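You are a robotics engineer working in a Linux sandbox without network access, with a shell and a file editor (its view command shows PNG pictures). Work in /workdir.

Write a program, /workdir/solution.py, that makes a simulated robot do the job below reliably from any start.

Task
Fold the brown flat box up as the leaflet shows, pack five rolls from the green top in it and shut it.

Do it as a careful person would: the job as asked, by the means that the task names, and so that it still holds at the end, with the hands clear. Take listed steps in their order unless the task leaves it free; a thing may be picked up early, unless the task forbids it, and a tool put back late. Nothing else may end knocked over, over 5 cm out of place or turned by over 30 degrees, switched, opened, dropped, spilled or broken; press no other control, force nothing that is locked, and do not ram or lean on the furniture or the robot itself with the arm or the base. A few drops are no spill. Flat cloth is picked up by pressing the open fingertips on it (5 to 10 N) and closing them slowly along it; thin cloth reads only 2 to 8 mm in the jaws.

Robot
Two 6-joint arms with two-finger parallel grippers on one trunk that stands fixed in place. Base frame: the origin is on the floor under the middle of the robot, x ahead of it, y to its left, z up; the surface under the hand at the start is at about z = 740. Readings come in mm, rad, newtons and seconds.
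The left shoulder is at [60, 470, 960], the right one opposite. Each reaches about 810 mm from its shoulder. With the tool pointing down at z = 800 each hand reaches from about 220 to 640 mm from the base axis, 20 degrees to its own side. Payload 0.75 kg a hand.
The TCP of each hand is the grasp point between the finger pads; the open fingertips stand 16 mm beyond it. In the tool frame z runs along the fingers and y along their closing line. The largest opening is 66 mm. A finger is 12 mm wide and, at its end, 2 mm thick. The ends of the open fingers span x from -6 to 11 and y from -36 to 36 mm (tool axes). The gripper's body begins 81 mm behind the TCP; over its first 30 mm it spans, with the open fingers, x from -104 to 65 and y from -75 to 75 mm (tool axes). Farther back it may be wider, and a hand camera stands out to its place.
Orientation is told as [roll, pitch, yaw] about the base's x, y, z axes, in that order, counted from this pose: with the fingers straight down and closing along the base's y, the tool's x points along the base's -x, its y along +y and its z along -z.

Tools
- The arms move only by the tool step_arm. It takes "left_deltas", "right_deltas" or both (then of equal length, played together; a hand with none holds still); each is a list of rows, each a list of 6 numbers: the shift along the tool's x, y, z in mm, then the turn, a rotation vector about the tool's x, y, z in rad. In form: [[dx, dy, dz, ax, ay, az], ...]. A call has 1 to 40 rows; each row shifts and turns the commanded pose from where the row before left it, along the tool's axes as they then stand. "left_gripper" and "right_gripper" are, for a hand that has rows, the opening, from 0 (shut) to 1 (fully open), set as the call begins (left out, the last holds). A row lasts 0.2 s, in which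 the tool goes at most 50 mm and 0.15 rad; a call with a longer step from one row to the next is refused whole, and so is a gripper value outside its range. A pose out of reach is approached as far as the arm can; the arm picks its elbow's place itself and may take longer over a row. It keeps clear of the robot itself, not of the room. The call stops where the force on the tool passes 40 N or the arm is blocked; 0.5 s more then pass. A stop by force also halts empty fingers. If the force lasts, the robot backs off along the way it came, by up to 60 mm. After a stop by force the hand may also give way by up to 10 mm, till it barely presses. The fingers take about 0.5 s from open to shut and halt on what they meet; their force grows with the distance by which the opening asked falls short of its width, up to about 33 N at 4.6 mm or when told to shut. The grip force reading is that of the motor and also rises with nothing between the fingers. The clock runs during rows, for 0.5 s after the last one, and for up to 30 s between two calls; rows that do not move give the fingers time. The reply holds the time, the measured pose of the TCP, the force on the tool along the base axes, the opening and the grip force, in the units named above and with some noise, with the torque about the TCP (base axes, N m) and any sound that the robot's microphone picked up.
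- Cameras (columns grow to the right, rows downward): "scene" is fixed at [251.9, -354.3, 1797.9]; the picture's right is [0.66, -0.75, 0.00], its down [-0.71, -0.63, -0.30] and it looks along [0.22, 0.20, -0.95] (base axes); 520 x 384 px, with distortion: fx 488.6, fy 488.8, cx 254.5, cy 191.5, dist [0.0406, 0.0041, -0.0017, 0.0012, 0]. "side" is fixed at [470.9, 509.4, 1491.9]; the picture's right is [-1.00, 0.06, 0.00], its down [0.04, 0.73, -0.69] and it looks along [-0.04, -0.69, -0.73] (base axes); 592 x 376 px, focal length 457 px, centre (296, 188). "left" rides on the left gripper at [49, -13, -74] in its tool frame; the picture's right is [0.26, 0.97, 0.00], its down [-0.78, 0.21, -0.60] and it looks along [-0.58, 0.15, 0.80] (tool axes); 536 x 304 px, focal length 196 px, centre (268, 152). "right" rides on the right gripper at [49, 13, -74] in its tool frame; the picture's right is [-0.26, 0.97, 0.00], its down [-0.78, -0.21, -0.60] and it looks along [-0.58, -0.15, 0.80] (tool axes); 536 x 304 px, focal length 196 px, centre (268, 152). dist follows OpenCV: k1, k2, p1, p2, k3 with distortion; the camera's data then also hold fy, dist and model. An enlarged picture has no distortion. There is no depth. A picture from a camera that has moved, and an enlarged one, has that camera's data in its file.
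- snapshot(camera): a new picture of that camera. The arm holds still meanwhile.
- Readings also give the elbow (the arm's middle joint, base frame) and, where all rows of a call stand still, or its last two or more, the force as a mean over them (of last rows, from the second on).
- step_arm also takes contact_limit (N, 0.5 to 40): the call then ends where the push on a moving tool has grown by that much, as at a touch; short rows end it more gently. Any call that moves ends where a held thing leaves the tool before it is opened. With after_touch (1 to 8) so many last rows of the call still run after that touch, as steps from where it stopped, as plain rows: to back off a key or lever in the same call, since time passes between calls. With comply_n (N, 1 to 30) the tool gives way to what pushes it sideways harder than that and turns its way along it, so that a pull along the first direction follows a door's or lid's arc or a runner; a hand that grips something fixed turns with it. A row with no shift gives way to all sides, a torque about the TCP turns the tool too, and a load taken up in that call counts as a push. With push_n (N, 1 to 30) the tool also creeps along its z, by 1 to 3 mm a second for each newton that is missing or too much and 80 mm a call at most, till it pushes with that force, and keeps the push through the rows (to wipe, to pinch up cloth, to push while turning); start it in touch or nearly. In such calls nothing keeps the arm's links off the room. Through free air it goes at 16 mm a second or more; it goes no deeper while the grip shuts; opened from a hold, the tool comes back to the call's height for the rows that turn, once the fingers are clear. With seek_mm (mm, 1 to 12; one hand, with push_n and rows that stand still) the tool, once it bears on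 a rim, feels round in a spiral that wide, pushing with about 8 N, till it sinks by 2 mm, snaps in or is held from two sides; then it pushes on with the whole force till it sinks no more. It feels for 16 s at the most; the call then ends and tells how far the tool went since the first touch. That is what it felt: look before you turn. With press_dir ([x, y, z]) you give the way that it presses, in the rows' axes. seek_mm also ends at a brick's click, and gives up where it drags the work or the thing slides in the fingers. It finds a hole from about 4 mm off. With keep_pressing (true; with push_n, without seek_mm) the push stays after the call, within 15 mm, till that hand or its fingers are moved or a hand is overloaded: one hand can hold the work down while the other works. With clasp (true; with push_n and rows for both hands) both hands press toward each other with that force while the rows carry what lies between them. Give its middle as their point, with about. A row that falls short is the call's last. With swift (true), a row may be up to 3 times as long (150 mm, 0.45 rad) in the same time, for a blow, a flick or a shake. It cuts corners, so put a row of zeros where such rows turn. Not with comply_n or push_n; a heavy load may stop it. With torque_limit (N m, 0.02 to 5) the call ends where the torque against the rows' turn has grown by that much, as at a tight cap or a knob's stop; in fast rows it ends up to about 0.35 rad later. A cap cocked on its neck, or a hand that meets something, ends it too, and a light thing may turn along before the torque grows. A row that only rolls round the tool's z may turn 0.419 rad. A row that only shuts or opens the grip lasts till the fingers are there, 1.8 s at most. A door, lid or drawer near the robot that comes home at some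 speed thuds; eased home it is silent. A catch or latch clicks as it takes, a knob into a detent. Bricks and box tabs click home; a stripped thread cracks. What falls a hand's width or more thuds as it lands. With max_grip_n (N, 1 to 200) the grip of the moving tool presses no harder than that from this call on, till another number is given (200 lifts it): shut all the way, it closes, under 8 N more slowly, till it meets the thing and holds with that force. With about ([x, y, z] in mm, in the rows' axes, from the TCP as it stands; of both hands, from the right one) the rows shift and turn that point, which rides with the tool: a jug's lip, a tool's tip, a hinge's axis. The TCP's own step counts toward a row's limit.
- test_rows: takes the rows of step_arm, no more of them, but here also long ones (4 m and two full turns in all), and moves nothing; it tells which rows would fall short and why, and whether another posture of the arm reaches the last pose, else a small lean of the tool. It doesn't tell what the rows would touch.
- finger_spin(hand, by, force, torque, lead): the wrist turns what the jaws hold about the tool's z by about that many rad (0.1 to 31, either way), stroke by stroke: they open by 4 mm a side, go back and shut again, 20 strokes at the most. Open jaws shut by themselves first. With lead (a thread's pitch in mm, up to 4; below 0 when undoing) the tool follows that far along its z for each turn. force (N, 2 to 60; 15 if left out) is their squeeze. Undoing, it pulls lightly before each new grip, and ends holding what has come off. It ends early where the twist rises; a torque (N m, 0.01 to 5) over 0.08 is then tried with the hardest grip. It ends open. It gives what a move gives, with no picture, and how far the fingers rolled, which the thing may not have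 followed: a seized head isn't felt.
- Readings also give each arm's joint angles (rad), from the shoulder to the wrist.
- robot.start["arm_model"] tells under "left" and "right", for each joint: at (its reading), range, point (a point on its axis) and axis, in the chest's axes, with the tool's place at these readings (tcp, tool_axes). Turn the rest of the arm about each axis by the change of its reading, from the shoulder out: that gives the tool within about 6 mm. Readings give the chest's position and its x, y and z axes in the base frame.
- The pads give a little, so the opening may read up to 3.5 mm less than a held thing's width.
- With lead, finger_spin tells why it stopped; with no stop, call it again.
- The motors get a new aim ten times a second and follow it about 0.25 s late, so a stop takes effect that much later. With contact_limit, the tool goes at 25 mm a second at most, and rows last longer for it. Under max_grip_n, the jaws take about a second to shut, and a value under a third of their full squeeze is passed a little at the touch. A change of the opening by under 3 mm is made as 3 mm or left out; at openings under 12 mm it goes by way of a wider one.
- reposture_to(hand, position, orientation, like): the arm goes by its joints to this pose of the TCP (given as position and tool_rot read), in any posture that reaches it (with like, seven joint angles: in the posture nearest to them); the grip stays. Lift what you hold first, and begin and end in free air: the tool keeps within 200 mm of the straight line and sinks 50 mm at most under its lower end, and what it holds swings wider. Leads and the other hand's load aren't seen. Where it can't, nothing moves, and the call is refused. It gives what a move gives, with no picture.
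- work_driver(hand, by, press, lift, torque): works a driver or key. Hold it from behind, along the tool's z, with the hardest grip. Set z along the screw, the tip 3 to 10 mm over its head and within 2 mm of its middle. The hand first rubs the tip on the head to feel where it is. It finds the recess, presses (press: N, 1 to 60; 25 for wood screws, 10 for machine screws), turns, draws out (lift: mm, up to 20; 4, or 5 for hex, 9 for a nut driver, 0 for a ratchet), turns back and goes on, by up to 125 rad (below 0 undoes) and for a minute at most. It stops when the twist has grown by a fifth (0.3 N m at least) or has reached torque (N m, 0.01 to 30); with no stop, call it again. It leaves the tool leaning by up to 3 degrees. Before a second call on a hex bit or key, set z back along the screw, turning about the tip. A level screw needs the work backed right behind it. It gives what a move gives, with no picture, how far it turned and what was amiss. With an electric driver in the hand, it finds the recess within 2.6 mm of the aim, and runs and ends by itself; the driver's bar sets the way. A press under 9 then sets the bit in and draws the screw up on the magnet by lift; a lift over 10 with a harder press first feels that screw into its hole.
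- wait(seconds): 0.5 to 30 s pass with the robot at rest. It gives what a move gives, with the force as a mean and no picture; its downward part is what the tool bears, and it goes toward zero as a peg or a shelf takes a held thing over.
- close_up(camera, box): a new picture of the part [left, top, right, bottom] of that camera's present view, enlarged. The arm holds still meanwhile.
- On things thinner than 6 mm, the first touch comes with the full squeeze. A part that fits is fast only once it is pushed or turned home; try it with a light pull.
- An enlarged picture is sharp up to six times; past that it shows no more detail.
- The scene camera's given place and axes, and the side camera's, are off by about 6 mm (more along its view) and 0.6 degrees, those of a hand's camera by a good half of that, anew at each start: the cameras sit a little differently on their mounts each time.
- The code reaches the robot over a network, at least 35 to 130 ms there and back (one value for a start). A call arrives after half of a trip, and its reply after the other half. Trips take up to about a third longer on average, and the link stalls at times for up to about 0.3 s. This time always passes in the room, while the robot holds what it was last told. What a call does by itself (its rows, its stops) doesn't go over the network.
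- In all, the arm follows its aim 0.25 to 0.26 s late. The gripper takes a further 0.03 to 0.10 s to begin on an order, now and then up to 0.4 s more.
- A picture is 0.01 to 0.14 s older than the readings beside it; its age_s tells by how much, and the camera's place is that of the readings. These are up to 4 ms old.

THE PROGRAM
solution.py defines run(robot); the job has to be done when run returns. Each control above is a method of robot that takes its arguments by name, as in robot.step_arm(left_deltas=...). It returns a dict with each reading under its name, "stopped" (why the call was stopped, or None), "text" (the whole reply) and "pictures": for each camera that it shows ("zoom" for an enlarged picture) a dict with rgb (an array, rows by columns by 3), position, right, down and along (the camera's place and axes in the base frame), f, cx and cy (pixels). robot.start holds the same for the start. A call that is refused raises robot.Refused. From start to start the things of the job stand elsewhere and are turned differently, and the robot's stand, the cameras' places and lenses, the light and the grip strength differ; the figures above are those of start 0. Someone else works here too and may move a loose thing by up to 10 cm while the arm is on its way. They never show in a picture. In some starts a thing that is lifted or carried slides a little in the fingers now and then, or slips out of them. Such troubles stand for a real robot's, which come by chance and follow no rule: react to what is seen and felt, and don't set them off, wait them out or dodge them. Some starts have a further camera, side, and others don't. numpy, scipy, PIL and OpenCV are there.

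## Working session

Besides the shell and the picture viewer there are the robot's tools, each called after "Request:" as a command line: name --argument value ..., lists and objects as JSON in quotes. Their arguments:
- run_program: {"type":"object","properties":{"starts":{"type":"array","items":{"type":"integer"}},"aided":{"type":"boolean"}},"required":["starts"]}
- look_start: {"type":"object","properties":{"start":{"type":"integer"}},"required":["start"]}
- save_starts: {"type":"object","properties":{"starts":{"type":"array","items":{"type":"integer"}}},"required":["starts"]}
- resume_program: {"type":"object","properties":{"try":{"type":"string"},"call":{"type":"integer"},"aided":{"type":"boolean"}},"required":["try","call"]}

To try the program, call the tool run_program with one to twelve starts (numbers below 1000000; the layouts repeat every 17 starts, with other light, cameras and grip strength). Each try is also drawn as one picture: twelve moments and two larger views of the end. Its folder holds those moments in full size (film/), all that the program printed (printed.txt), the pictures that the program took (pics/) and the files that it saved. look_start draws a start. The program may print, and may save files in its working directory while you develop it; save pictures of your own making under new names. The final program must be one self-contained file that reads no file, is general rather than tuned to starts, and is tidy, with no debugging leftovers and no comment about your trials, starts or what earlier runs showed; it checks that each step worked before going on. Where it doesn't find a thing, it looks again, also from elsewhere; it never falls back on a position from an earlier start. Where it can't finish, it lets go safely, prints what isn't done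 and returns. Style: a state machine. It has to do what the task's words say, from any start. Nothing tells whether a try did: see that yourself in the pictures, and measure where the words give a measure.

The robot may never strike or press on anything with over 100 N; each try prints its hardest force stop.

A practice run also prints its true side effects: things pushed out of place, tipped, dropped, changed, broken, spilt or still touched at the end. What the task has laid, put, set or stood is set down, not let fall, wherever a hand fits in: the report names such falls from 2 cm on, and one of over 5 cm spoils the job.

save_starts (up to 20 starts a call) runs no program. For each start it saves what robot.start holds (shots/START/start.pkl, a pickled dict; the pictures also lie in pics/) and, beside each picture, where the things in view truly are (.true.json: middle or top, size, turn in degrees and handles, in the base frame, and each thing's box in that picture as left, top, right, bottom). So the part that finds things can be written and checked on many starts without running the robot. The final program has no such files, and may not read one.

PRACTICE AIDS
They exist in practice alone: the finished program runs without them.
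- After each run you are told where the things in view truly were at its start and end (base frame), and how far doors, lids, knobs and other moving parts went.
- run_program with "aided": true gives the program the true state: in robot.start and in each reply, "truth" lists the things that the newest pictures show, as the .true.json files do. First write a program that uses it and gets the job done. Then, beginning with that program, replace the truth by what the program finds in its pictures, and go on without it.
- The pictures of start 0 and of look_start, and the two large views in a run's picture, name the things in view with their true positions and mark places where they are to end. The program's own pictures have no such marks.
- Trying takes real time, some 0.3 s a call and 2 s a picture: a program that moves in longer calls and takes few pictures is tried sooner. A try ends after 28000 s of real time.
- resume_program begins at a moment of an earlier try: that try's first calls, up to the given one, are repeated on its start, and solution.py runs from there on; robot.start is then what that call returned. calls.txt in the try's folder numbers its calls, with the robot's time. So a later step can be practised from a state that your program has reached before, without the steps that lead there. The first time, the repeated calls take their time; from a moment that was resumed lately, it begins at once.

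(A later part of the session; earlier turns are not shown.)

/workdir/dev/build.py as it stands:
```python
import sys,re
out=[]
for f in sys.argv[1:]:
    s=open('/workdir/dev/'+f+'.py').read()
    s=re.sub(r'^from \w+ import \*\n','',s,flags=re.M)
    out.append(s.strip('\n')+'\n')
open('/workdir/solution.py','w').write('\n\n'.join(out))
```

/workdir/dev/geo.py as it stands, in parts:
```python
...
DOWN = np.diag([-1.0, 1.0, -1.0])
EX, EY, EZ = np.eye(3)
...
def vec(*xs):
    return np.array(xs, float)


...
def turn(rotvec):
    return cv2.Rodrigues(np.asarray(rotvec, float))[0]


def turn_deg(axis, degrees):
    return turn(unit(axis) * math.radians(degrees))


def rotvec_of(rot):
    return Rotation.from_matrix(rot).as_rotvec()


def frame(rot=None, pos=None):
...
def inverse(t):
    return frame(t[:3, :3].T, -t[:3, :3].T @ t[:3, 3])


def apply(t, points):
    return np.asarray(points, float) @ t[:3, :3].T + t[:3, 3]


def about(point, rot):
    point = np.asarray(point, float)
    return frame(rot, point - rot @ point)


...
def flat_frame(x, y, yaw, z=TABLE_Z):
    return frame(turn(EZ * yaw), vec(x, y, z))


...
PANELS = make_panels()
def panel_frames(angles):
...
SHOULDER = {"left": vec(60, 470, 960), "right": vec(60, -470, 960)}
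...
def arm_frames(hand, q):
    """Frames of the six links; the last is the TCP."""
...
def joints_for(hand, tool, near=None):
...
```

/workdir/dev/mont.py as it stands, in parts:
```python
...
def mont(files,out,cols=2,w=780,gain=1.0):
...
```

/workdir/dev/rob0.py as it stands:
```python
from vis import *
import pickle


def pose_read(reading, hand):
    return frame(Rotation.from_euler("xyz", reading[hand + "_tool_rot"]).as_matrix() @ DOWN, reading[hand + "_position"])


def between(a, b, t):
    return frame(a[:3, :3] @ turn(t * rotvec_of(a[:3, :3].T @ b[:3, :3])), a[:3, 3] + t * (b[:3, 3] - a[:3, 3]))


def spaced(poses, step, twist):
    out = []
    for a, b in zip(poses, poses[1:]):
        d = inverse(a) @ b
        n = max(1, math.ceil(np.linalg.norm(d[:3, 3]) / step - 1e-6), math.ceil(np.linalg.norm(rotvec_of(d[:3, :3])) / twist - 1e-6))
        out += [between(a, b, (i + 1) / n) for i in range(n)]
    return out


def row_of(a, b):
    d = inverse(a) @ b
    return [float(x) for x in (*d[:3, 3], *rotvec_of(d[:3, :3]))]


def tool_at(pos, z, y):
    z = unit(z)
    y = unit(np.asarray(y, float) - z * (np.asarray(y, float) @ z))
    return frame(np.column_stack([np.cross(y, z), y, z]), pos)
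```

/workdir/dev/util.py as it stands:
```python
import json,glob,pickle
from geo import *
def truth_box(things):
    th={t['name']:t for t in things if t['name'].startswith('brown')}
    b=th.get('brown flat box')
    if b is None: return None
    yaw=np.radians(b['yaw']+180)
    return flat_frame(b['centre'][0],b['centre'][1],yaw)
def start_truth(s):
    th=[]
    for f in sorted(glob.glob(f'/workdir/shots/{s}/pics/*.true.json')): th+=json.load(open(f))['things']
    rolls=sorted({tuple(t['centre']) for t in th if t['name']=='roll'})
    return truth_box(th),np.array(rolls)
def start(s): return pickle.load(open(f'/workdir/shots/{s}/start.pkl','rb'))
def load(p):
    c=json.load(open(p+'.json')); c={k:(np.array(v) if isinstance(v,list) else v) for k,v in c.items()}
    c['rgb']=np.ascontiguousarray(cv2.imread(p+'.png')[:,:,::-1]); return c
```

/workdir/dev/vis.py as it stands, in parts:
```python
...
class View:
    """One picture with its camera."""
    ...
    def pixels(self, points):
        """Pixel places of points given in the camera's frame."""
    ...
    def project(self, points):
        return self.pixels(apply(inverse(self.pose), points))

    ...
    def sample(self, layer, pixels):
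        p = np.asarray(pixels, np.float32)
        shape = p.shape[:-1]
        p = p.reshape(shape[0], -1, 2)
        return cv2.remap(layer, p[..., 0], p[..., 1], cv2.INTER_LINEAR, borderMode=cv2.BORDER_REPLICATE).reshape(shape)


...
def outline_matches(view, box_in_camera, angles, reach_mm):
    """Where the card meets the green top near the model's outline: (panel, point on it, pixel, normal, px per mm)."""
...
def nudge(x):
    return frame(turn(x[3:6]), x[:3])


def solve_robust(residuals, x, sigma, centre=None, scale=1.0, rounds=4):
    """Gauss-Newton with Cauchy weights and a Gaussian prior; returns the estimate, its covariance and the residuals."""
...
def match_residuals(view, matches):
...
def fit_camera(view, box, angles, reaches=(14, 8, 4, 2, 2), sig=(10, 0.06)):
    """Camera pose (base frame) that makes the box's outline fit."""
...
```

```bash
cd /workdir/dev; cat > an2.py <<'EOF'
from util import *; from rob0 import *
np.set_printoptions(linewidth=200,suppress=True,precision=0)
st,log=pickle.load(open(sorted(glob.glob('../runs/*_start14/log.pkl'))[-1],'rb'))
for i,(h,T,r) in enumerate(log[1:]):
    pm=pose_read(r,h); qc=joints_for(h,T); qr=joints_for(h,pm)
    if i in(0,53): q0=qc
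    d=pm[:3,3]-T[:3,3]; a=turn(-EZ*qc[0])
    if i<42 or (i>53 and i%3==0 and i<95): print(1000*(qc-q0)[[1,2,4]],1000*(qr-qc),np.round(a@d,1).tolist(),np.round(a@r[h+'_ft_force']),np.round(a@r[h+'_ft_torque'],1).tolist())
EOF
python3 an2.py
```

```text
[0. 0. 0.] [-4. 16. -7.  7.  5. -8.] [-0.0, -0.2, -4.1] [12.  1. -2.] [-0.0, 0.3, -0.0]
[ 8. -6.  5.] [ -6.   8.  -0.   3.  -0. -10.] [-0.8, -1.7, -2.9] [ 9. -1. -3.] [-0.1, 0.2, 0.1]
[ 16. -12.  10.] [-3. -1.  7.  2. -7. -4.] [-1.1, -0.8, -1.4] [-3. -1. -5.] [-0.1, -0.4, 0.0]
[ 24. -18.  15.] [-5. -8.  8.  4. -6. -4.] [-1.1, -1.1, 0.8] [-7. -1. -3.] [-0.1, -0.3, 0.0]
[ 32. -24.  20.] [ -6. -16.   6.   3.  -4.  -9.] [0.1, -1.4, 4.1] [-10.  -1.   1.] [-0.1, -0.3, 0.0]
[ 40. -30.  25.] [ -7. -20.   9.   6.  -5.  -8.] [-0.3, -1.5, 4.9] [-10.  -1.  -0.] [-0.1, -0.3, 0.1]
[ 48. -36.  30.] [ -4. -20.  10.   4.  -7.  -9.] [-0.4, -0.8, 4.5] [-11.  -0.   1.] [-0.1, -0.1, 0.1]
[ 56. -42.  35.] [ -1. -18.  11.   3. -10.  -2.] [-0.1, 0.1, 3.9] [-11.  -1.   0.] [-0.0, -0.3, 0.0]
[ 64. -48.  40.] [ -4. -17.   7.   5.  -6.  -9.] [0.4, -0.5, 4.3] [-11.  -1.   1.] [-0.1, -0.4, 0.0]
[ 72. -54.  45.] [ -5. -20.  10.   6.  -8.  -8.] [-0.1, -0.9, 4.6] [-10.   0.   0.] [-0.1, -0.4, 0.1]
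[ 80. -60.  50.] [ -2. -18.   6.   0.  -5.  -1.] [0.5, -0.8, 4.8] [-10.  -0.   1.] [-0.0, -0.3, 0.0]
[ 80. -60.  50.] [ -0. -18.   6.   0.  -5.   1.] [0.6, -0.1, 4.9] [-9.  0.  0.] [0.0, -0.3, 0.0]
[ 80. -60.  50.] [ -0. -18.   5.   0.  -4.   1.] [0.8, -0.1, 5.0] [-8. -1.  2.] [0.0, -0.3, -0.0]
[ 80. -60.  50.] [ -0. -17.   5.   0.  -4.   1.] [0.8, -0.0, 5.0] [-8. -0.  1.] [-0.0, -0.3, 0.0]
[ 72. -54.  45.] [  3. -10.  -1.   4.  -1.   2.] [1.5, 1.7, 3.6] [2. 1. 3.] [0.0, 0.4, -0.1]
[ 64. -48.  40.] [ 3. -2. -7. 10.  5.  3.] [1.9, 2.6, 2.2] [1. 1. 2.] [0.1, 0.1, -0.1]
[ 56. -42.  35.] [ 3.  5. -3. 11. -1. -4.] [0.6, 2.8, -1.2] [ 9.  2. -0.] [0.1, 0.4, -0.0]
[ 48. -36.  30.] [ 1. 13. -4. 12. -1. -8.] [0.2, 2.5, -3.8] [11.  1. -3.] [0.1, 0.3, -0.1]
[ 40. -30.  25.] [ 2. 20. -3. 10. -3. -1.] [-0.5, 2.4, -6.3] [12.  1. -3.] [0.0, 0.3, -0.1]
[ 32. -24.  20.] [ 5. 21. -7.  9.  1.  2.] [0.2, 3.2, -5.9] [12.  0. -4.] [0.1, 0.2, -0.1]
[ 24. -18.  15.] [ 5. 15.  1. 10. -6. -1.] [-0.6, 3.2, -5.3] [12.  2. -3.] [0.1, 0.3, -0.1]
[ 16. -12.  10.] [ 3. 15. -1. 11. -2. -3.] [-1.0, 3.0, -5.1] [12.  1. -3.] [0.1, 0.4, -0.1]
[ 8. -6.  5.] [ 2. 19. -3. 11. -0. -5.] [-0.8, 2.5, -5.8] [13.  1. -4.] [0.1, 0.4, -0.1]
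[-0. -0.  0.] [ 0. 18. -4. 12.  3. -5.] [-0.8, 2.1, -5.2] [13.  1. -3.] [0.1, 0.3, -0.1]
[-8.  6. -5.] [ 3. 19. -6. 10.  4.  0.] [-0.2, 2.6, -5.0] [12.  1. -4.] [0.1, 0.4, -0.1]
[-16.  12. -10.] [ 2. 21. -8. 11.  4. -3.] [0.1, 2.4, -5.4] [11.  2. -4.] [0.1, 0.3, -0.1]
[-24.  18. -15.] [ 2. 15. -3. 11. -2. -4.] [-0.1, 2.3, -4.5] [11.  1. -2.] [0.1, 0.4, -0.1]
[-32.  24. -20.] [ -0.  16.  -3.  15.  -1. -11.] [-0.2, 2.2, -4.8] [12.  1. -3.] [0.1, 0.4, -0.1]
[-32.  24. -20.] [ -1.  16.  -3.  15.  -1. -11.] [-0.3, 2.1, -4.8] [11.  1. -3.] [0.1, 0.4, -0.1]
[-32.  24. -20.] [ -0.  15.  -1.  13.  -3. -10.] [-0.3, 2.0, -4.8] [11.  1. -2.] [0.1, 0.4, -0.1]
[-24.  18. -15.] [-2.  7.  3.  8. -4. -4.] [-1.2, 0.7, -3.2] [-2. -0. -5.] [-0.1, -0.4, 0.0]
[-16.  12. -10.] [-4. -2. 10.  8. -9. -9.] [-1.7, -0.0, -1.7] [-5. -1. -4.] [-0.1, -0.1, 0.1]
[-8.  6. -5.] [ -4. -10.  14.   8. -12.  -6.] [-1.9, -0.2, 0.2] [-8. -0. -3.] [-0.1, -0.4, 0.0]
[-0. -0.  0.] [ -3. -17.   9.   9.  -8.  -8.] [-0.5, 0.5, 3.6] [-10.  -2.  -0.] [-0.1, -0.4, -0.0]
[ 8. -6.  5.] [ -2. -18.  10.   3.  -8.  -0.] [-0.5, -0.1, 3.9] [-11.  -1.  -1.] [-0.0, -0.4, 0.0]
[ 16. -12.  10.] [ -2. -18.  11.   5.  -6.  -2.] [-1.1, 0.1, 3.8] [-10.  -1.   0.] [-0.1, -0.4, 0.1]
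[ 24. -18.  15.] [ -4. -18.  10.   7.  -8.  -6.] [-0.4, -0.1, 3.9] [-10.  -1.   1.] [0.0, -0.2, -0.0]
[ 32. -24.  20.] [ -5. -17.   8.   9.  -7.  -9.] [0.1, -0.4, 4.1] [-11.   0.   0.] [-0.0, -0.3, 0.0]
[ 40. -30.  25.] [ -3. -17.   6.   9.  -5.  -6.] [0.3, 0.3, 4.5] [-10.  -2.   2.] [0.1, -0.3, -0.0]
[ 48. -36.  30.] [ -2. -15.   6.   4.  -5.  -0.] [0.3, -0.1, 3.8] [-9. -0.  0.] [-0.0, -0.3, 0.0]
[ 56. -42.  35.] [ -3. -15.   4.   4.  -2.  -0.] [0.6, -0.3, 4.4] [-10.  -0.   1.] [-0.0, -0.3, 0.1]
[ 64. -48.  40.] [ -5. -20.  11.   4.  -9.  -4.] [-0.2, -1.0, 4.4] [-10.  -0.   3.] [-0.1, 0.1, -0.0]
[ 8. -6.  5.] [ -0. -14.   7.   5.  -4.  -4.] [0.8, 0.8, 6.3] [-25.   0.  -2.] [0.0, -0.4, 0.0]
[ 32. -24.  20.] [-5. -8. -6.  6.  2. -9.] [1.9, -1.5, 6.5] [-21.  -1.   0.] [-0.1, -0.2, 0.1]
[ 56. -42.  35.] [ -5.  -9.  -7.   7.   2. -10.] [2.1, -1.7, 6.9] [-7. -1.  2.] [-0.1, -0.0, 0.0]
[ 80. -60.  50.] [-4. -7. -7.  7.  2. -7.] [2.2, -0.7, 6.2] [-14.  -0.   2.] [-0.1, -0.3, 0.0]
[ 80. -60.  50.] [-3. -6. -8.  8.  2. -7.] [2.2, -0.3, 6.0] [-13.  -1.   1.] [-0.1, -0.3, 0.0]
[ 56. -42.  35.] [  3.  18. -18.   9.  12.   9.] [-0.4, 3.7, -4.7] [-15.  -0.  -2.] [0.1, -0.4, -0.1]
[ 32. -24.  20.] [  3.  40. -14.   8.   6.   7.] [-2.9, 3.7, -18.9] [29.  1. -3.] [0.1, 0.3, -0.0]
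[ 8. -6.  5.] [  1.  45. -21.  16.  14.  -2.] [-2.9, 3.5, -19.6] [23.  2. -3.] [0.1, 0.1, -0.0]
[-16.  12. -10.] [  4.  41. -16.   9.  10.   1.] [-2.6, 4.0, -18.8] [29.  1. -1.] [0.1, 0.4, -0.0]
[-32.  24. -20.] [  3.  43. -17.  12.  10.   7.] [-2.3, 3.9, -19.5] [22. -0. -2.] [0.1, 0.2, -0.1]
[-16.  12. -10.] [ -3.  27. -11.   5.   5.  -6.] [-1.1, -0.8, -12.1] [-7. -0. -5.] [-0.1, -0.3, 0.0]
[ 8. -6.  5.] [-4. -1. -6.  7.  3. -8.] [0.9, -1.1, 2.5] [-23.  -0.  -2.] [-0.1, -0.4, 0.0]
[ 32. -24.  20.] [ -6. -14.  10.   6.  -9.  -2.] [1.0, -2.0, 5.0] [-25.  -1.  -2.] [-0.1, -0.4, 0.0]
[ 56. -42.  35.] [-4. -8. -7.  6.  3. -8.] [1.8, -0.9, 6.4] [-11.  -1.   1.] [-0.1, -0.1, 0.0]
```

```bash
cd /workdir/dev; python3 - <<'EOF'
from util import *; from rob0 import *; from mont import mont
ims=[]
for s in (0,1,3,6,9,11,12,16):
    d=start(s)
    for h in ('right',):
        v=View(d['pictures'][h]); pm=pose_read(d,h)
        k=4; im=cv2.resize(v.rgb[90:190,170:400,::-1],None,fx=k,fy=k,interpolation=cv2.INTER_CUBIC)
        im=(255*(im/255.)**0.6).astype(np.uint8)
        for y in (-33,33):
            for x in (-2,8):
                u=(v.project(apply(pm,[[x,y,16]]))[0]-[170,90]+0.5)*k
                cv2.circle(im,(int(u[0]),int(u[1])),2,(0,0,255),-1)
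        ims.append(im)
mont(ims,'../tmp/m.png',2,760)
for h in ('left','right'):
    M=np.mean([inverse(pose_read(start(s),h))@View(start(s)['pictures'][h]).pose for s in range(17)],0); print(M.round(4).tolist())
    print([ (start(s)['pictures'][h]['f'],start(s)[h+'_width']) for s in range(17)])
EOF
```

```text
[[0.2559, -0.7756, -0.5771, 48.4759], [0.9667, 0.2056, 0.1524, -12.9588], [0.0005, -0.5968, 0.8024, -73.9824], [0.0, 0.0, 0.0, 1.0]]
[(196.3, 66.0), (196.3, 66.0), (196.3, 66.1), (196.3, 66.0), (196.3, 66.1), (196.3, 66.0), (196.3, 65.9), (196.3, 65.9), (196.3, 66.0), (196.3, 66.0), (196.3, 65.9), (196.3, 66.0), (196.3, 66.0), (196.3, 66.0), (196.3, 66.1), (196.3, 65.9), (196.3, 66.0)]
[[-0.2563, -0.7755, -0.577, 48.6845], [0.9666, -0.2055, -0.1531, 12.9572], [0.0001, -0.597, 0.8022, -74.3662], [0.0, 0.0, 0.0, 1.0]]
[(196.3, 66.0), (196.3, 66.0), (196.3, 66.1), (196.3, 66.0), (196.3, 66.1), (196.3, 66.0), (196.3, 65.9), (196.3, 65.9), (196.3, 66.0), (196.3, 66.0), (196.3, 65.9), (196.3, 66.0), (196.3, 66.0), (196.3, 66.0), (196.3, 66.1), (196.3, 65.9), (196.3, 66.0)]
```

View /workdir/tmp/m.png

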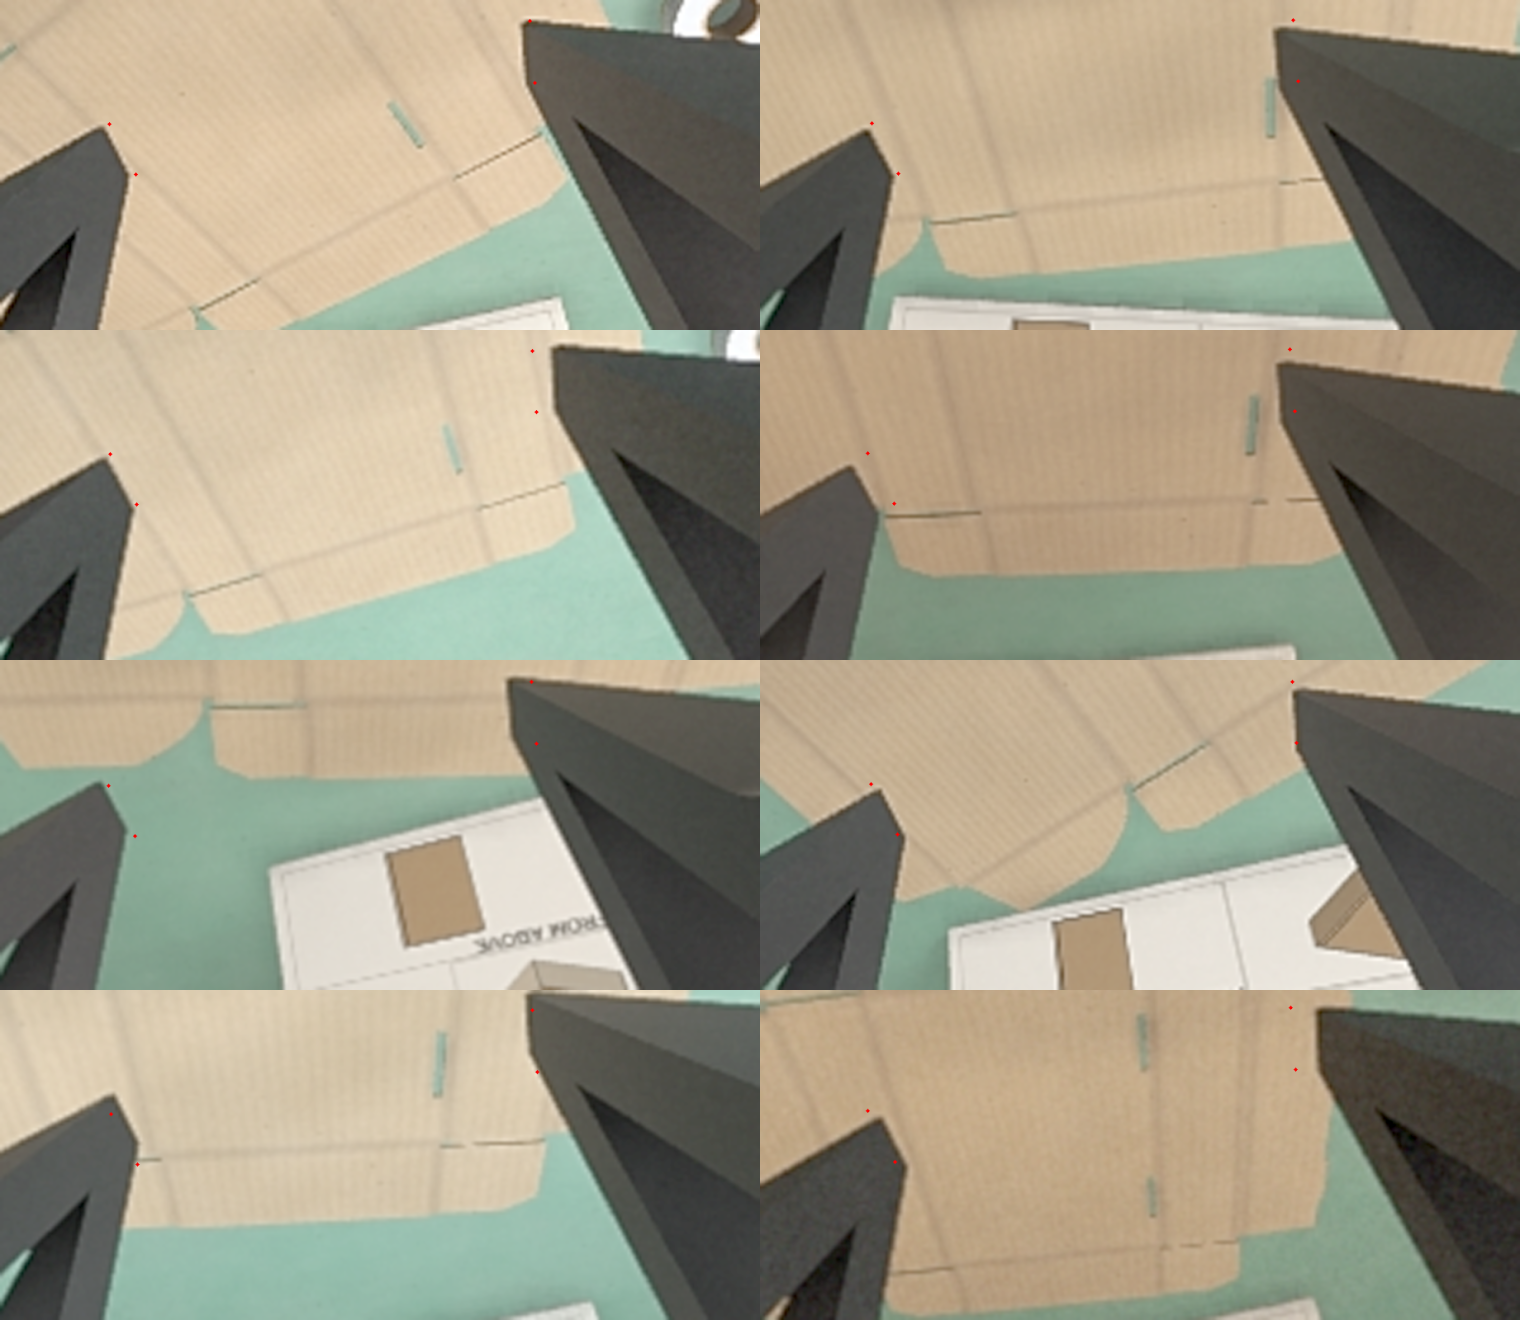

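```bash
cd /workdir/dev; cat > an3.py <<'EOF'
from util import *; from rob0 import *; from mont import mont
from scipy.optimize import least_squares
np.set_printoptions(linewidth=200,suppress=True,precision=2)
def lines(p,s,w=66):
    xa,xb,th,ka,kb,ya,yb=p
    y=w/2
    A=vec(xa,s*y,16);B=vec(xb,s*y,16);C=vec(xb,s*(y+th),16)
    pts=[];ways=[]
    for t in (0.25,0.4,0.6,0.75): pts.append(A+(B-A)*t); ways.append(EX)
    dA=vec(-ka,s*ya,-1);dB=vec(kb,s*yb,-1)
    for t in np.arange(3,30,2.5):
        pts.append(A+dA*t); ways.append(-dA); pts.append(C+dB*t); ways.append(dB)
    return np.array(pts),np.array(ways)
def search(v,M,p,reach):
    out=[]
    for s in (1,-1):
        P,W=lines(p,s); Mi=inverse(M)
        u=v.pixels(apply(Mi,P)); a=v.pixels(apply(Mi,P+W))-u; a/=np.linalg.norm(a,axis=1)[:,None]
        n=s*np.column_stack([a[:,1],-a[:,0]])
        st=np.arange(-reach-3,reach+3.01,0.25)
        L=v.sample(v.light,u[:,None]+n[:,None]*st[:,None])
        g=10
        for i,l in enumerate(L):
            rise=l[2*g:]-l[:-2*g]; sc=np.where((l[:-2*g]<0.55*l[2*g:])&(l[:-2*g]<70),rise/(l[:-2*g]+20),0)
            j=np.argmax(sc)
            if sc[j]<0.6: continue
            part=np.clip((l[j+2*g]-l[j:j+2*g+1])/rise[j],0,1)
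            out.append((s,i,u[i]+n[i]*(st[j]+(part.sum()-.5)*.25),n[i]))
    return out
def res(v,M,p,m):
    P={s:lines(p,s)[0] for s in (1,-1)}
    X=np.array([P[s][i] for s,i,_,_ in m])
    return ((v.pixels(apply(inverse(M),X))-np.array([k[2] for k in m]))*np.array([k[3] for k in m])).sum(1)
views=[]
for s in range(17):
    d=start(s)
    for h in ('left','right'):
        v=View(d['pictures'][h]); views.append([v,inverse(pose_read(d,h))@v.pose,np.zeros(6),None])
p=vec(-2,8,2,0.42,0.23,0.07,0.46)
sig=vec(2.5,2.5,2.5,.005,.005,.005)
for it,reach in enumerate((12,8,4,2,2,2)):
    for V in views:
        v,M,x,_=V
        m=search(v,M@nudge(x),p,reach); V[3]=m
        V[2],cov,r=solve_robust(lambda y:res(v,M@nudge(y),p,m),x,sig,scale=reach/5)
    if it>=2:
        def f(z):
            xs=z[7:].reshape(-1,6)
            return np.concatenate([res(V[0],V[1]@nudge(x),z[:7],V[3])/0.3 for V,x in zip(views,xs)]+[(xs/sig).ravel(),(z[5:7]-[.07,.46])/0.02])
        if it in(2,4):
            z=least_squares(f,np.concatenate([p]+[V[2] for V in views]),loss='soft_l1',x_scale='jac',max_nfev=8).x
            p=z[:7]
            for V,x in zip(views,z[7:].reshape(-1,6)): V[2]=x
    print(p,np.median([np.median(abs(res(V[0],V[1]@nudge(V[2]),p,V[3]))) for V in views]),[len(V[3]) for V in views])
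X=np.array([V[2] for V in views]); print(X.mean(0),X.std(0),np.sqrt(np.diag(cov)))
print(np.array([apply(V[1]@inverse(nudge(V[2]))@inverse(V[1]),[3,0,16])-[3,0,16] for V in views]).std(0))
EOF
time python3 an3.py
```

```text
[-2.    8.    2.    0.42  0.23  0.07  0.46] 0.8274996754767733 [51, 51, 48, 52, 52, 51, 52, 52, 36, 52, 52, 52, 51, 51, 52, 52, 45, 50, 48, 52, 51, 51, 42, 52, 38, 52, 50, 52, 52, 52, 52, 52, 52, 52]
[-2.    8.    2.    0.42  0.23  0.07  0.46] 0.8025916679560303 [51, 51, 52, 52, 52, 52, 51, 52, 52, 52, 51, 52, 52, 52, 52, 52, 50, 52, 48, 52, 51, 52, 44, 52, 38, 52, 52, 52, 52, 52, 52, 52, 51, 52]
[-1.9   8.09  2.48  0.34  0.22  0.1   0.42] 0.08822684733990098 [51, 51, 52, 52, 52, 52, 50, 52, 50, 52, 51, 52, 51, 52, 52, 52, 50, 52, 48, 52, 50, 52, 42, 52, 37, 52, 51, 52, 52, 52, 49, 52, 51, 52]
[-1.9   8.09  2.48  0.34  0.22  0.1   0.42] 0.10683223405478744 [50, 51, 52, 52, 52, 52, 50, 52, 49, 52, 51, 52, 52, 52, 52, 52, 50, 52, 50, 52, 50, 52, 42, 52, 37, 52, 52, 52, 51, 52, 49, 52, 50, 52]
[-2.08  7.22  3.1   0.35  0.22  0.1   0.39] 0.06137703207588408 [50, 51, 52, 52, 52, 52, 50, 52, 49, 52, 51, 52, 52, 52, 52, 52, 49, 52, 50, 52, 51, 52, 43, 52, 37, 52, 52, 52, 52, 52, 50, 52, 51, 52]
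[-2.08  7.22  3.1   0.35  0.22  0.1   0.39] 0.062105185248772975 [50, 51, 52, 52, 52, 52, 51, 52, 49, 52, 51, 52, 52, 52, 52, 52, 49, 52, 50, 52, 51, 52, 43, 52, 37, 52, 52, 52, 51, 52, 50, 52, 50, 52]
[-0.04 -0.03 -0.71  0.    0.    0.  ] [1.96 1.95 4.02 0.   0.   0.  ] [0.4  0.27 0.13 0.   0.   0.  ]
[2.62 2.28 3.58]
real	0m14.790s
user	0m15.585s
sys	0m0.315s
```

```bash
cd /workdir/dev; cat >> vis.py <<'EOF'


TIP_X, TIP_Z = 2.6, 16.0


def finger_edges(side, width):
    """Points on the outline of one fingertip as its hand camera sees it (tool frame), with the outline's direction."""
    y = width / 2
    a, b, c = vec(-2.1, side * y, TIP_Z), vec(7.2, side * y, TIP_Z), vec(7.2, side * (y + 3.1), TIP_Z)
    from_a, from_c = vec(-0.35, side * 0.1, -1), vec(0.22, side * 0.39, -1)
    backs = np.arange(3, 30, 2.5)
    points = [a + (b - a) * t for t in (0.25, 0.4, 0.6, 0.75)] + [a + from_a * t for t in backs] + [c + from_c * t for t in backs]
    return np.array(points), np.array([EX] * 4 + [-from_a] * len(backs) + [from_c] * len(backs))


def fit_mount(view, mount, width):
    """The hand camera's true place on the tool, from where it sees the open fingertips."""
    x = np.zeros(6)
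    for reach in (14, 8, 4, 2, 2):
        into = inverse(mount @ nudge(x))
        matches = []
        for side in (1, -1):
            points, ways = finger_edges(side, width)
            at = view.pixels(apply(into, points))
            along = view.pixels(apply(into, points + ways)) - at
            normals = side * np.column_stack([along[:, 1], -along[:, 0]]) / np.linalg.norm(along, axis=1)[:, None]
            steps = np.arange(-reach - 3, reach + 3.01, 0.25)
            for p, u, n, line in zip(points, at, normals, view.sample(view.light, at[:, None] + normals[:, None] * steps[:, None])):
                dark, bright = line[:-20], line[20:]
                score = np.where((dark < 0.55 * bright) & (dark < 70), (bright - dark) / (dark + 20), 0)
                j = int(np.argmax(score))
                if score[j] > 0.6:
                    part = np.clip((bright[j] - line[j:j + 21]) / (bright[j] - dark[j]), 0, 1)
                    matches.append((p, u + n * (steps[j] + (part.sum() - 0.5) * 0.25), n))
        if len(matches) < 30:
            return None
        points, pixels, normals = (np.array(column) for column in zip(*matches))
        x, _, r = solve_robust(lambda y: ((view.pixels(apply(inverse(mount @ nudge(y)), points)) - pixels) * normals).sum(1),
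                               x, vec(2.5, 2.5, 4, 0.005, 0.005, 0.005), scale=reach / 5)
    return mount @ nudge(x) if (np.abs(r) < 0.5).sum() >= 36 else None
EOF
cat > an4.py <<'EOF'
from util import *; from rob0 import *
from scipy.optimize import least_squares
np.set_printoptions(linewidth=200,suppress=True,precision=2)
log=pickle.load(open('../runs/004_start14/log.pkl','rb'))
B=flat_frame(433.2,-153.1,np.radians(-2.2))
for hand in ('right','left'):
    D=[];prev=None;Ms=[]
    for h,T,r,s in log:
        if h!=hand: continue
        v=View(s['pictures'][h]); f=fit_camera(v,B,{},reaches=(24,16,12,8,4,2,2),sig=(12,0.07))
        pm=pose_read(r,h); q=joints_for(h,pm); d=np.sign(q-prev) if prev is not None else q*0; prev=q
        M=fit_mount(v,inverse(pm)@v.pose,r[h+'_width'])
        if M is not None: Ms.append(M)
        if f is None or len(f[3])<60: continue
        D.append((q,d,f[0],np.linalg.cholesky(np.linalg.inv(f[1]*0.25+np.diag([.15]*3+[.001]*3)**2)).T))
    print(len(Ms),np.std([m[:3,3] for m in Ms],0)); M=Ms[0]
    def load(q):
        L=arm_frames(hand,q); a=L[0][:3,0]; c=apply(L[5],[0,0,-90])
        return vec(0,(0.5*c+0.5*L[2][:3,3]-L[1][:3,3])@a/300,(c-L[2][:3,3])@a/300,(np.cross(c-L[4][:3,3],-EZ)@L[3][:3,2])/100,np.cross(c-L[4][:3,3],-EZ)@L[4][:3,1]/100,0)
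    for use in ((0,0),(1,0),(0,1),(1,1)):
        def errs(z):
            out=[]
            for q,d,Tc,W in D:
                T=arm_frames(hand,q+z[:6]+use[0]*z[6:12]*d+use[1]*z[12:18]*load(q))[-1]
                Tt=Tc@inverse(about([0,0,16],turn(z[18:21]))@M)
                E=inverse(Tc)@T@about([0,0,16],turn(z[18:21]))@M
                out.append((np.append(E[:3,3],rotvec_of(E[:3,:3])),W,apply(Tt,[0,0,16])-apply(T,[0,0,16]),np.degrees(rotvec_of(Tt[:3,:3]@T[:3,:3].T))))
            return out
        sg=np.array([.03]*6+[.01]*6+[.01]*6+[.006]*3)
        z=least_squares(lambda z:np.concatenate([W@e for e,W,_,_ in errs(z)]+[z/sg*3]),np.zeros(21),x_scale=sg).x
        e=errs(z)
        print(use,np.degrees(z[:6]),np.degrees(z[6:12]),np.degrees(z[12:18]),np.degrees(z[18:]),'\n    pos',np.std([k[2] for k in e],0),'rot',np.std([k[3] for k in e],0))
EOF
time python3 an4.py
```

```text
30 [0.07 0.16 0.11]
(0, 0) [ 1.11  0.94 -1.15 -3.36  1.26 -0.44] [-0. -0.  0.  0. -0.  0.] [-0.  0.  0.  0. -0. -0.] [-0.03  0.13 -0.02] 
    pos [0.99 1.28 1.54] rot [0.38 0.3  0.22]
(1, 0) [ 1.1   0.95 -1.15 -3.34  1.24 -0.44] [-0.08 -0.01  0.04  0.02 -0.02 -0.07] [ 0.  0.  0.  0. -0. -0.] [-0.    0.13 -0.02] 
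    pos [0.95 1.13 1.58] rot [0.4  0.29 0.23]
(0, 1) [ 1.1   1.06 -1.16 -3.35  1.22 -0.45] [-0. -0.  0.  0.  0. -0.] [-0.   -0.12  0.06 -0.32  0.01 -0.  ] [-0.04  0.16 -0.02] 
    pos [0.93 1.25 1.58] rot [0.37 0.31 0.19]
(1, 1) [ 1.1   1.04 -1.32 -3.35  1.18 -0.44] [-0.08  0.01  0.04 -0.03 -0.02 -0.07] [-0.   -0.11  0.27 -0.29 -0.08 -0.  ] [-0.01  0.15 -0.02] 
    pos [0.9  1.15 1.55] rot [0.38 0.3  0.21]
12 [0.1  0.09 0.06]
(0, 0) [ 0.64 -0.36  0.38 -0.41 -1.46 -0.03] [-0.  0.  0. -0.  0.  0.] [ 0.  0.  0.  0. -0. -0.] [0.4 0.2 0. ] 
    pos [0.91 1.02 1.05] rot [0.11 0.09 0.1 ]
(1, 0) [ 0.63 -0.39  0.45 -0.43 -1.54 -0.02] [-0.02  0.01  0.09  0.01  0.17 -0.01] [-0. -0.  0.  0.  0.  0.] [0.39 0.2  0.  ] 
    pos [0.87 0.91 0.99] rot [0.14 0.13 0.09]
(0, 1) [ 0.63  0.18  0.27 -0.39 -1.42 -0.05] [-0.  0.  0. -0. -0. -0.] [ 0.   -0.38  0.1   0.01 -0.17  0.  ] [0.41 0.19 0.  ] 
    pos [0.86 1.03 0.99] rot [0.12 0.1  0.1 ]
(1, 1) [ 0.62  0.05  0.71 -0.4  -1.52 -0.05] [-0.03 -0.    0.08  0.01  0.18 -0.01] [-0.   -0.3  -0.27 -0.06 -0.03 -0.  ] [0.39 0.19 0.  ] 
    pos [0.8  0.94 0.92] rot [0.14 0.12 0.08]
real	0m11.537s
user	0m11.511s
sys	0m0.078s
```

```bash
cd /workdir/dev; cat > world.py <<'EOF'
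from rob0 import *

HINGES = [name for name in PANELS if name != "base"]
POSE = slice(0, 3)
FOLDS = slice(3, 3 + len(HINGES))
FIXED_CAMERA = {"scene": slice(17, 23), "side": slice(23, 29)}
JOINT_OFFSET = {"left": slice(29, 35), "right": slice(35, 41)}
PLAY = {"left": slice(41, 47), "right": slice(47, 53)}
MOUNT_TURN = {"left": slice(53, 56), "right": slice(56, 59)}
PLAY_SIGMA = vec(0.6, 0.6, 0.6, 0.002, 0.002, 0.002)


class World:
    """Kalman estimate of the box (place and folds), of the arms' joint offsets and of the cameras' mounts."""

    def __init__(self):
        self.x = np.zeros(59)
        sigma = np.zeros(59)
        sigma[POSE], sigma[FOLDS] = (30, 30, 0.1), 0.05
        for part in FIXED_CAMERA.values():
            sigma[part] = (6, 6, 10, 0.01, 0.01, 0.01)
        for hand in SHOULDER:
            sigma[JOINT_OFFSET[hand]] = (0.015, 0.015, 0.02, 0.04, 0.04, 0.04)
            sigma[PLAY[hand]], sigma[MOUNT_TURN[hand]] = PLAY_SIGMA, 0.005
        self.cov = np.diag(sigma ** 2)
        self.mount = {}

    def box(self, x=None):
        return flat_frame(*(self.x if x is None else x)[POSE])

    def angles(self, x=None):
        return dict(zip(HINGES, (self.x if x is None else x)[FOLDS]))

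    def angle(self, name):
        return self.x[FOLDS.start + HINGES.index(name)]

    def reset(self, index, value, sigma):
        self.x[index] = value
        self.cov[index, :] = self.cov[:, index] = 0
        self.cov[index, index] = sigma ** 2

    def expect(self, name, angle, sigma):
        self.reset(FOLDS.start + HINGES.index(name), angle, sigma)

    def loosen(self, mm, degrees):
        self.cov[POSE, POSE] += np.diag(vec(mm, mm, math.radians(degrees)) ** 2)

    def hand_moved(self, hand):
        for i, sigma in enumerate(PLAY_SIGMA):
            self.reset(PLAY[hand].start + i, 0.0, sigma)

    def tool(self, hand, q, x=None):
        x = self.x if x is None else x
        return arm_frames(hand, q + x[JOINT_OFFSET[hand]])[-1]

    def camera(self, view, x=None):
        x = self.x if x is None else x
        if view.name in FIXED_CAMERA:
            return view.given @ nudge(x[FIXED_CAMERA[view.name]])
        hand = view.name
        return (self.tool(hand, view.joints, x) @ nudge(x[PLAY[hand]])
                @ about(vec(TIP_X, 0, TIP_Z), turn(x[MOUNT_TURN[hand]])) @ self.mount[hand])

    def box_in(self, view, x=None):
        return inverse(self.camera(view, x)) @ self.box(x)

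    def update(self, view, reaches=(8, 4, 2, 1.5), noise=0.5):
        """Fits the box's outline in one picture; returns the matches that agree."""
        parts = [POSE, FOLDS] + ([FIXED_CAMERA[view.name]] if view.name in FIXED_CAMERA else
                                 [JOINT_OFFSET[view.name], PLAY[view.name], MOUNT_TURN[view.name]])
        index = np.concatenate([np.arange(p.start, p.stop) for p in parts])
        steps = np.sqrt(np.diag(self.cov)) * 1e-3
        prior = np.linalg.inv(self.cov)
        x = self.x.copy()
        for reach in reaches:
            matches = outline_matches(view, self.box_in(view, x), self.angles(x), reach)
            if len(matches) < 12:
                return []
            misfit = match_residuals(view, matches)
            frames, placed = panel_frames(self.angles(x)), self.box_in(view, x)
            r0 = misfit(placed, frames)
            jac = np.zeros((len(r0), len(x)))
            for i in index:
                y = x.copy()
                y[i] += steps[i]
                is_fold = FOLDS.start <= i < FOLDS.stop
                moved = misfit(placed, panel_frames(self.angles(y))) if is_fold else misfit(self.box_in(view, y), frames)
                jac[:, i] = (moved - r0) / steps[i]
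            x0, scale = x.copy(), max(reach / 4, 0.4)
            for _ in range(4):
                r = r0 + jac @ (x - x0)
                w = 1 / (1 + (r / scale) ** 2) / max(scale, noise) ** 2
                info = jac.T @ (jac * w[:, None]) + prior
                x = x - np.linalg.solve(info, jac.T @ (w * r) + prior @ (x - self.x))
        self.x, self.cov = x, np.linalg.inv(info)
        self.cov = (self.cov + self.cov.T) / 2
        view.pose = self.camera(view)
        return [m for m, e in zip(matches, r) if abs(e) < 0.7]
EOF
cat > arm.py <<'EOF'
from world import *

LEVER = vec(450, 450, 350, 200, 200, 40)


class Arm:
    """One arm, driven in joint space with a lead that cancels the joints' friction."""

    def __init__(self, hand, world, reading):
        self.hand, self.world = hand, world
        self.q = None
        self.read(reading)
        self.sent = pose_read(reading, hand)
        self.aim = self.q.copy()
        self.way = np.zeros(6)
        self.lag = np.zeros(6)
        self.learned = {1: np.zeros(6), -1: np.zeros(6)}

    def read(self, reading):
        listed = np.delete(reading[self.hand + "_joint angles"], 2)
        q = joints_for(self.hand, pose_read(reading, self.hand), listed)
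        self.q = listed if q is None or abs(listed[4]) < 0.1 else q
        self.width = reading[self.hand + "_width"]
        self.force = np.array(reading[self.hand + "_ft_force"])

    @property
    def pose(self):
        return self.world.tool(self.hand, self.q)

    def joints(self, pose, near=None):
        offset = self.world.x[JOINT_OFFSET[self.hand]]
        q = joints_for(self.hand, pose, (self.aim if near is None else near) + offset)
        return None if q is None else q - offset

    def friction_lag(self, q, way):
        reach = np.linalg.norm(apply(arm_frames(self.hand, q)[-1], vec(0, 0, -90))[:2] - SHOULDER[self.hand][:2])
        forward = vec(-4, -17, -6, -3, -7, -4) * 1e-3 + self.learned[1]
        backward = vec(3, max(12 + 0.1 * (reach - 280), 12), 10, 4, 3, 3) * 1e-3 + self.learned[-1]
        return np.where(way > 0, forward, backward)

    def commands(self, poses, step, twist):
        """Commanded poses that carry the tool through the true poses."""
        out = []
        self.run_up = np.zeros(6)
        for pose in spaced([self.world.tool(self.hand, self.aim)] + list(poses), step, twist):
            q = self.joints(pose)
            if q is None:
                raise RuntimeError("out of reach")
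            dq = q - self.aim
            way = np.where(dq == 0, self.way, np.sign(dq))
            self.run_up = np.where(way == self.way, self.run_up, 0) + np.abs(dq)
            limit = 8 * np.abs(dq)
            self.lag += np.clip(self.friction_lag(q, way) - self.lag, -limit, limit)
            self.aim, self.way = q, way
            out.append(arm_frames(self.hand, q - self.lag)[-1])
        return out

    def learn(self):
        miss = self.q - self.aim
        for j in np.flatnonzero(self.run_up > 0.02):
            self.learned[int(self.way[j])][j] += 0.4 * np.clip(miss[j], -0.015, 0.015)

    def correction(self):
        """The next commanded pose that takes up what is left of the joints' misses."""
        miss = self.aim - self.q
        for j in np.flatnonzero(np.abs(miss) * LEVER > 0.5):
            way = np.sign(miss[j])
            ahead = self.q[j] - (self.aim[j] - self.lag[j])
            usual = self.friction_lag(self.aim, np.full(6, way))[j]
            if way != self.way[j] or way * (ahead - usual) > 0.004:
                self.lag[j] = usual + way * 0.002
            else:
                self.lag[j] -= 0.8 * miss[j]
            self.way[j] = way
        return arm_frames(self.hand, self.aim - self.lag)[-1]

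    def miss(self):
        d = inverse(self.world.tool(self.hand, self.aim)) @ self.pose
        return np.linalg.norm(apply(d, vec(0, 0, TIP_Z)) - vec(0, 0, TIP_Z)), math.degrees(np.linalg.norm(rotvec_of(d[:3, :3])))


class Rig:
    """The robot with its arms and cameras."""

    def __init__(self, robot):
        self.robot = robot
        self.world = World()
        self.arms = {hand: Arm(hand, self.world, robot.start) for hand in SHOULDER}
        self.reply = robot.start

    def send(self, hand, commanded, width=None, **options):
        arm = self.arms[hand]
        poses = []
        for a, b in zip([arm.sent] + commanded, commanded):
            poses += spaced([a, b], 48, 0.14)
        if width is not None:
            options[hand + "_gripper"] = float(np.clip(width / 66, 0, 1))
        for i in range(0, len(poses), 40):
            part = poses[i:i + 40]
            options[hand + "_deltas"] = [row_of(a, b) for a, b in zip([arm.sent] + part, part)]
            self.reply = self.robot.step_arm(**options)
            arm.sent = part[-1]
            for each in self.arms.values():
                each.read(self.reply)
            if self.reply["stopped"]:
                print("STOPPED", self.reply["stopped"])
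                arm.sent = pose_read(self.reply, hand)
                arm.aim, arm.lag = arm.q.copy(), np.zeros(6)
                break
        self.world.hand_moved(hand)
        return self.reply

    def move(self, hand, poses, width=None, step=30.0, twist=0.11, free=True, settle=0, tolerance=1.0, **options):
        arm = self.arms[hand]
        self.send(hand, arm.commands(poses if isinstance(poses, list) else [poses], step, twist), width, **options)
        if free:
            arm.learn()
        for _ in range(settle):
            mm, degrees = arm.miss()
            if mm < tolerance and degrees < 0.5 * tolerance:
                break
            self.send(hand, [arm.correction()])

    def grip(self, hand, width, rows=2, **options):
        return self.send(hand, [self.arms[hand].sent] * rows, width, **options)

    def view(self, name, picture):
        view = View(picture)
        view.name, view.given = name, view.pose
        if name in self.arms:
            arm = self.arms[name]
            view.joints = arm.q.copy()
            if name not in self.world.mount:
                mount = fit_mount(view, inverse(pose_read(self.reply, name)) @ view.given, arm.width)
                if mount is None:
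                    return None
                self.world.mount[name] = mount
        view.pose = self.world.camera(view)
        return view

    def look(self, name):
        self.seen = self.robot.snapshot(camera=name)
        return self.view(name, self.seen["pictures"][name])

    def zoom(self, name, points):
        """A close-up from a fixed camera of the part that holds the points."""
        whole = self.view(name, self.robot.start["pictures"][name])
        at = whole.project(points)
        box = np.clip([*at.min(0), *at.max(0)], 0, [*whole.size] * 2)
        self.seen = self.robot.close_up(camera=name, box=[int(v) for v in box])
        return self.view(name, self.seen["pictures"]["zoom"])
EOF
cat > dbg.py <<'EOF'
from arm import *
np.set_printoptions(linewidth=200,suppress=True,precision=1)
SHORT={'right side':'near side','left side':'far side','right front ear':'near front ear','left front ear':'far front ear','right back ear':'near back ear','left back ear':'far back ear','front wall':'front','wall top':'rim','inner wall':'inner','back wall':'back','lid':'lid','right lid wing':'near wing','left lid wing':'far wing'}
def truth(reply):
    out={}
    for t in reply.get('truth',[]):
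        n=t['name']
        if n=='brown flat box': out['box']=(*t['centre'],(t['yaw']+360)%360-180,t['tilt'])
        elif 'now' in t and n.startswith('brown'): out[SHORT.get(n[15:],n[15:])]=t['now']
    return out
def brief(n): return ''.join(w[0] for w in n.split()).upper() if ' ' in n else n
def say(rig,label,hand='right'):
    a=rig.arms[hand]; B=inverse(rig.world.box()); T=B@a.pose
    tips=[apply(T,[TIP_X,s*a.width/2,TIP_Z]) for s in (-1,1)]
    tr=truth(rig.reply)
    snd=[l for l in rig.reply['text'].split('\n') if ':' not in l or 'sound' in l or 'heard' in l]
    print(f"{rig.reply['t']:.0f} {label}: tips{tips[0]}{tips[1]} w{a.width:.1f} g{rig.reply[hand+'_grasp_force']:.1f} F{np.round(B[:3,:3]@a.force)}",
          ' '.join(f'{brief(k)}={v:.0f}' for k,v in sorted(tr.items()) if k!='box' and abs(v)>0.4), ' '.join(f'{v:.0f}' for v in tr.get('box',())), *snd)
def shot(rig,name,cam='scene',centre=(0,0,20),half=170):
    B=rig.world.box()
    pts=apply(B,[np.array(centre)+half*vec(np.cos(a),np.sin(a),0) for a in np.arange(0,6.28,0.5)])
    v=rig.zoom(cam,pts); cv2.imwrite(name+'.png',v.rgb[:,:,::-1]); return v
def hand_shot(rig,name,hand='right'):
    v=rig.look(hand); cv2.imwrite(name+'.png',v.rgb[:,:,::-1]); return v
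def aided_start(robot):
    rig=Rig(robot); W=rig.world
    b=truth(robot.start)['box']; W.x[POSE]=b[0],b[1],np.radians(b[3])
    W.cov[POSE,POSE]=np.diag([1,1,0.01**2])
    for cam in ('scene','right'):
        v=rig.view(cam,robot.start['pictures'][cam]); print(cam,len(W.update(v,(24,16,8,4,2,1.5))))
    rig.move('left',frame(DOWN,[300,400,1050]))
    B=W.box()
    for p,yaw,tilt in (((-60,-120,130),80,(0,0)),((-20,0,110),20,(20,0)),((-100,-30,110),90,(-10,15))):
        rig.move('right',B@frame(turn(np.radians([*tilt,0]))@turn_deg(EZ,yaw)@DOWN,p))
        print(len(W.update(rig.look('right'),(12,8,4,2,1.5))),np.degrees(W.x[JOINT_OFFSET['right']]),W.x[POSE],rig.arms['right'].miss())
    return rig
def save(rig,name):
    pickle.dump((rig.world,rig.arms),open(name,'wb'))
EOF
cat > e3.py <<'EOF'
from dbg import *
def run(robot):
    rig=aided_start(robot); W=rig.world; A=rig.arms['right']; h='right'
    B=W.box()
    # near side: outward is -u.  tool y = -u  (yaw +90)
    def at(inner,tilt,w):
        R=turn_deg(EY,tilt)@turn_deg(EZ,90)@DOWN
        return B@frame(R,np.array(inner)-R@vec(TIP_X,-w/2,TIP_Z))
    t0=-1.8
    rig.move(h,at((-97,0,25),t0,66),settle=3); say(rig,'hover'); print(A.miss())
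    print(len(W.update(hand_shot(rig,'a0'))),W.x[PLAY[h]]); B=W.box()
    rig.move(h,at((-97,0,8),t0,66),step=5,settle=4); say(rig,'hover'); print(A.miss())
    for z in (5,3,1,-1,-3,-5):
        rig.move(h,at((-97,0,z),t0,66),free=False); say(rig,f'z{z}')
    hand_shot(rig,'a1')
    rig.grip(h,50,rows=6,max_grip_n=4); say(rig,'grip')
    hand_shot(rig,'a2')
    for t in (1,4,8,12,16,20,25,30):
        rig.move(h,at((-97,0,-5),t,A.width),twist=0.02,step=3,free=False); say(rig,f't{t}')
        if t in(8,20,30): hand_shot(rig,f'a3_{t}'); shot(rig,f'a4_{t}',centre=(-100,0,20),half=120)
    rig.grip(h,66,rows=3); say(rig,'open')
    rig.move(h,at((-97,0,60),30,66),step=10); say(rig,'up'); shot(rig,'a5')
    print(truth(rig.seen))
EOF
python3 build.py geo vis rob0 world arm dbg e3
```

```text
(no output)
```

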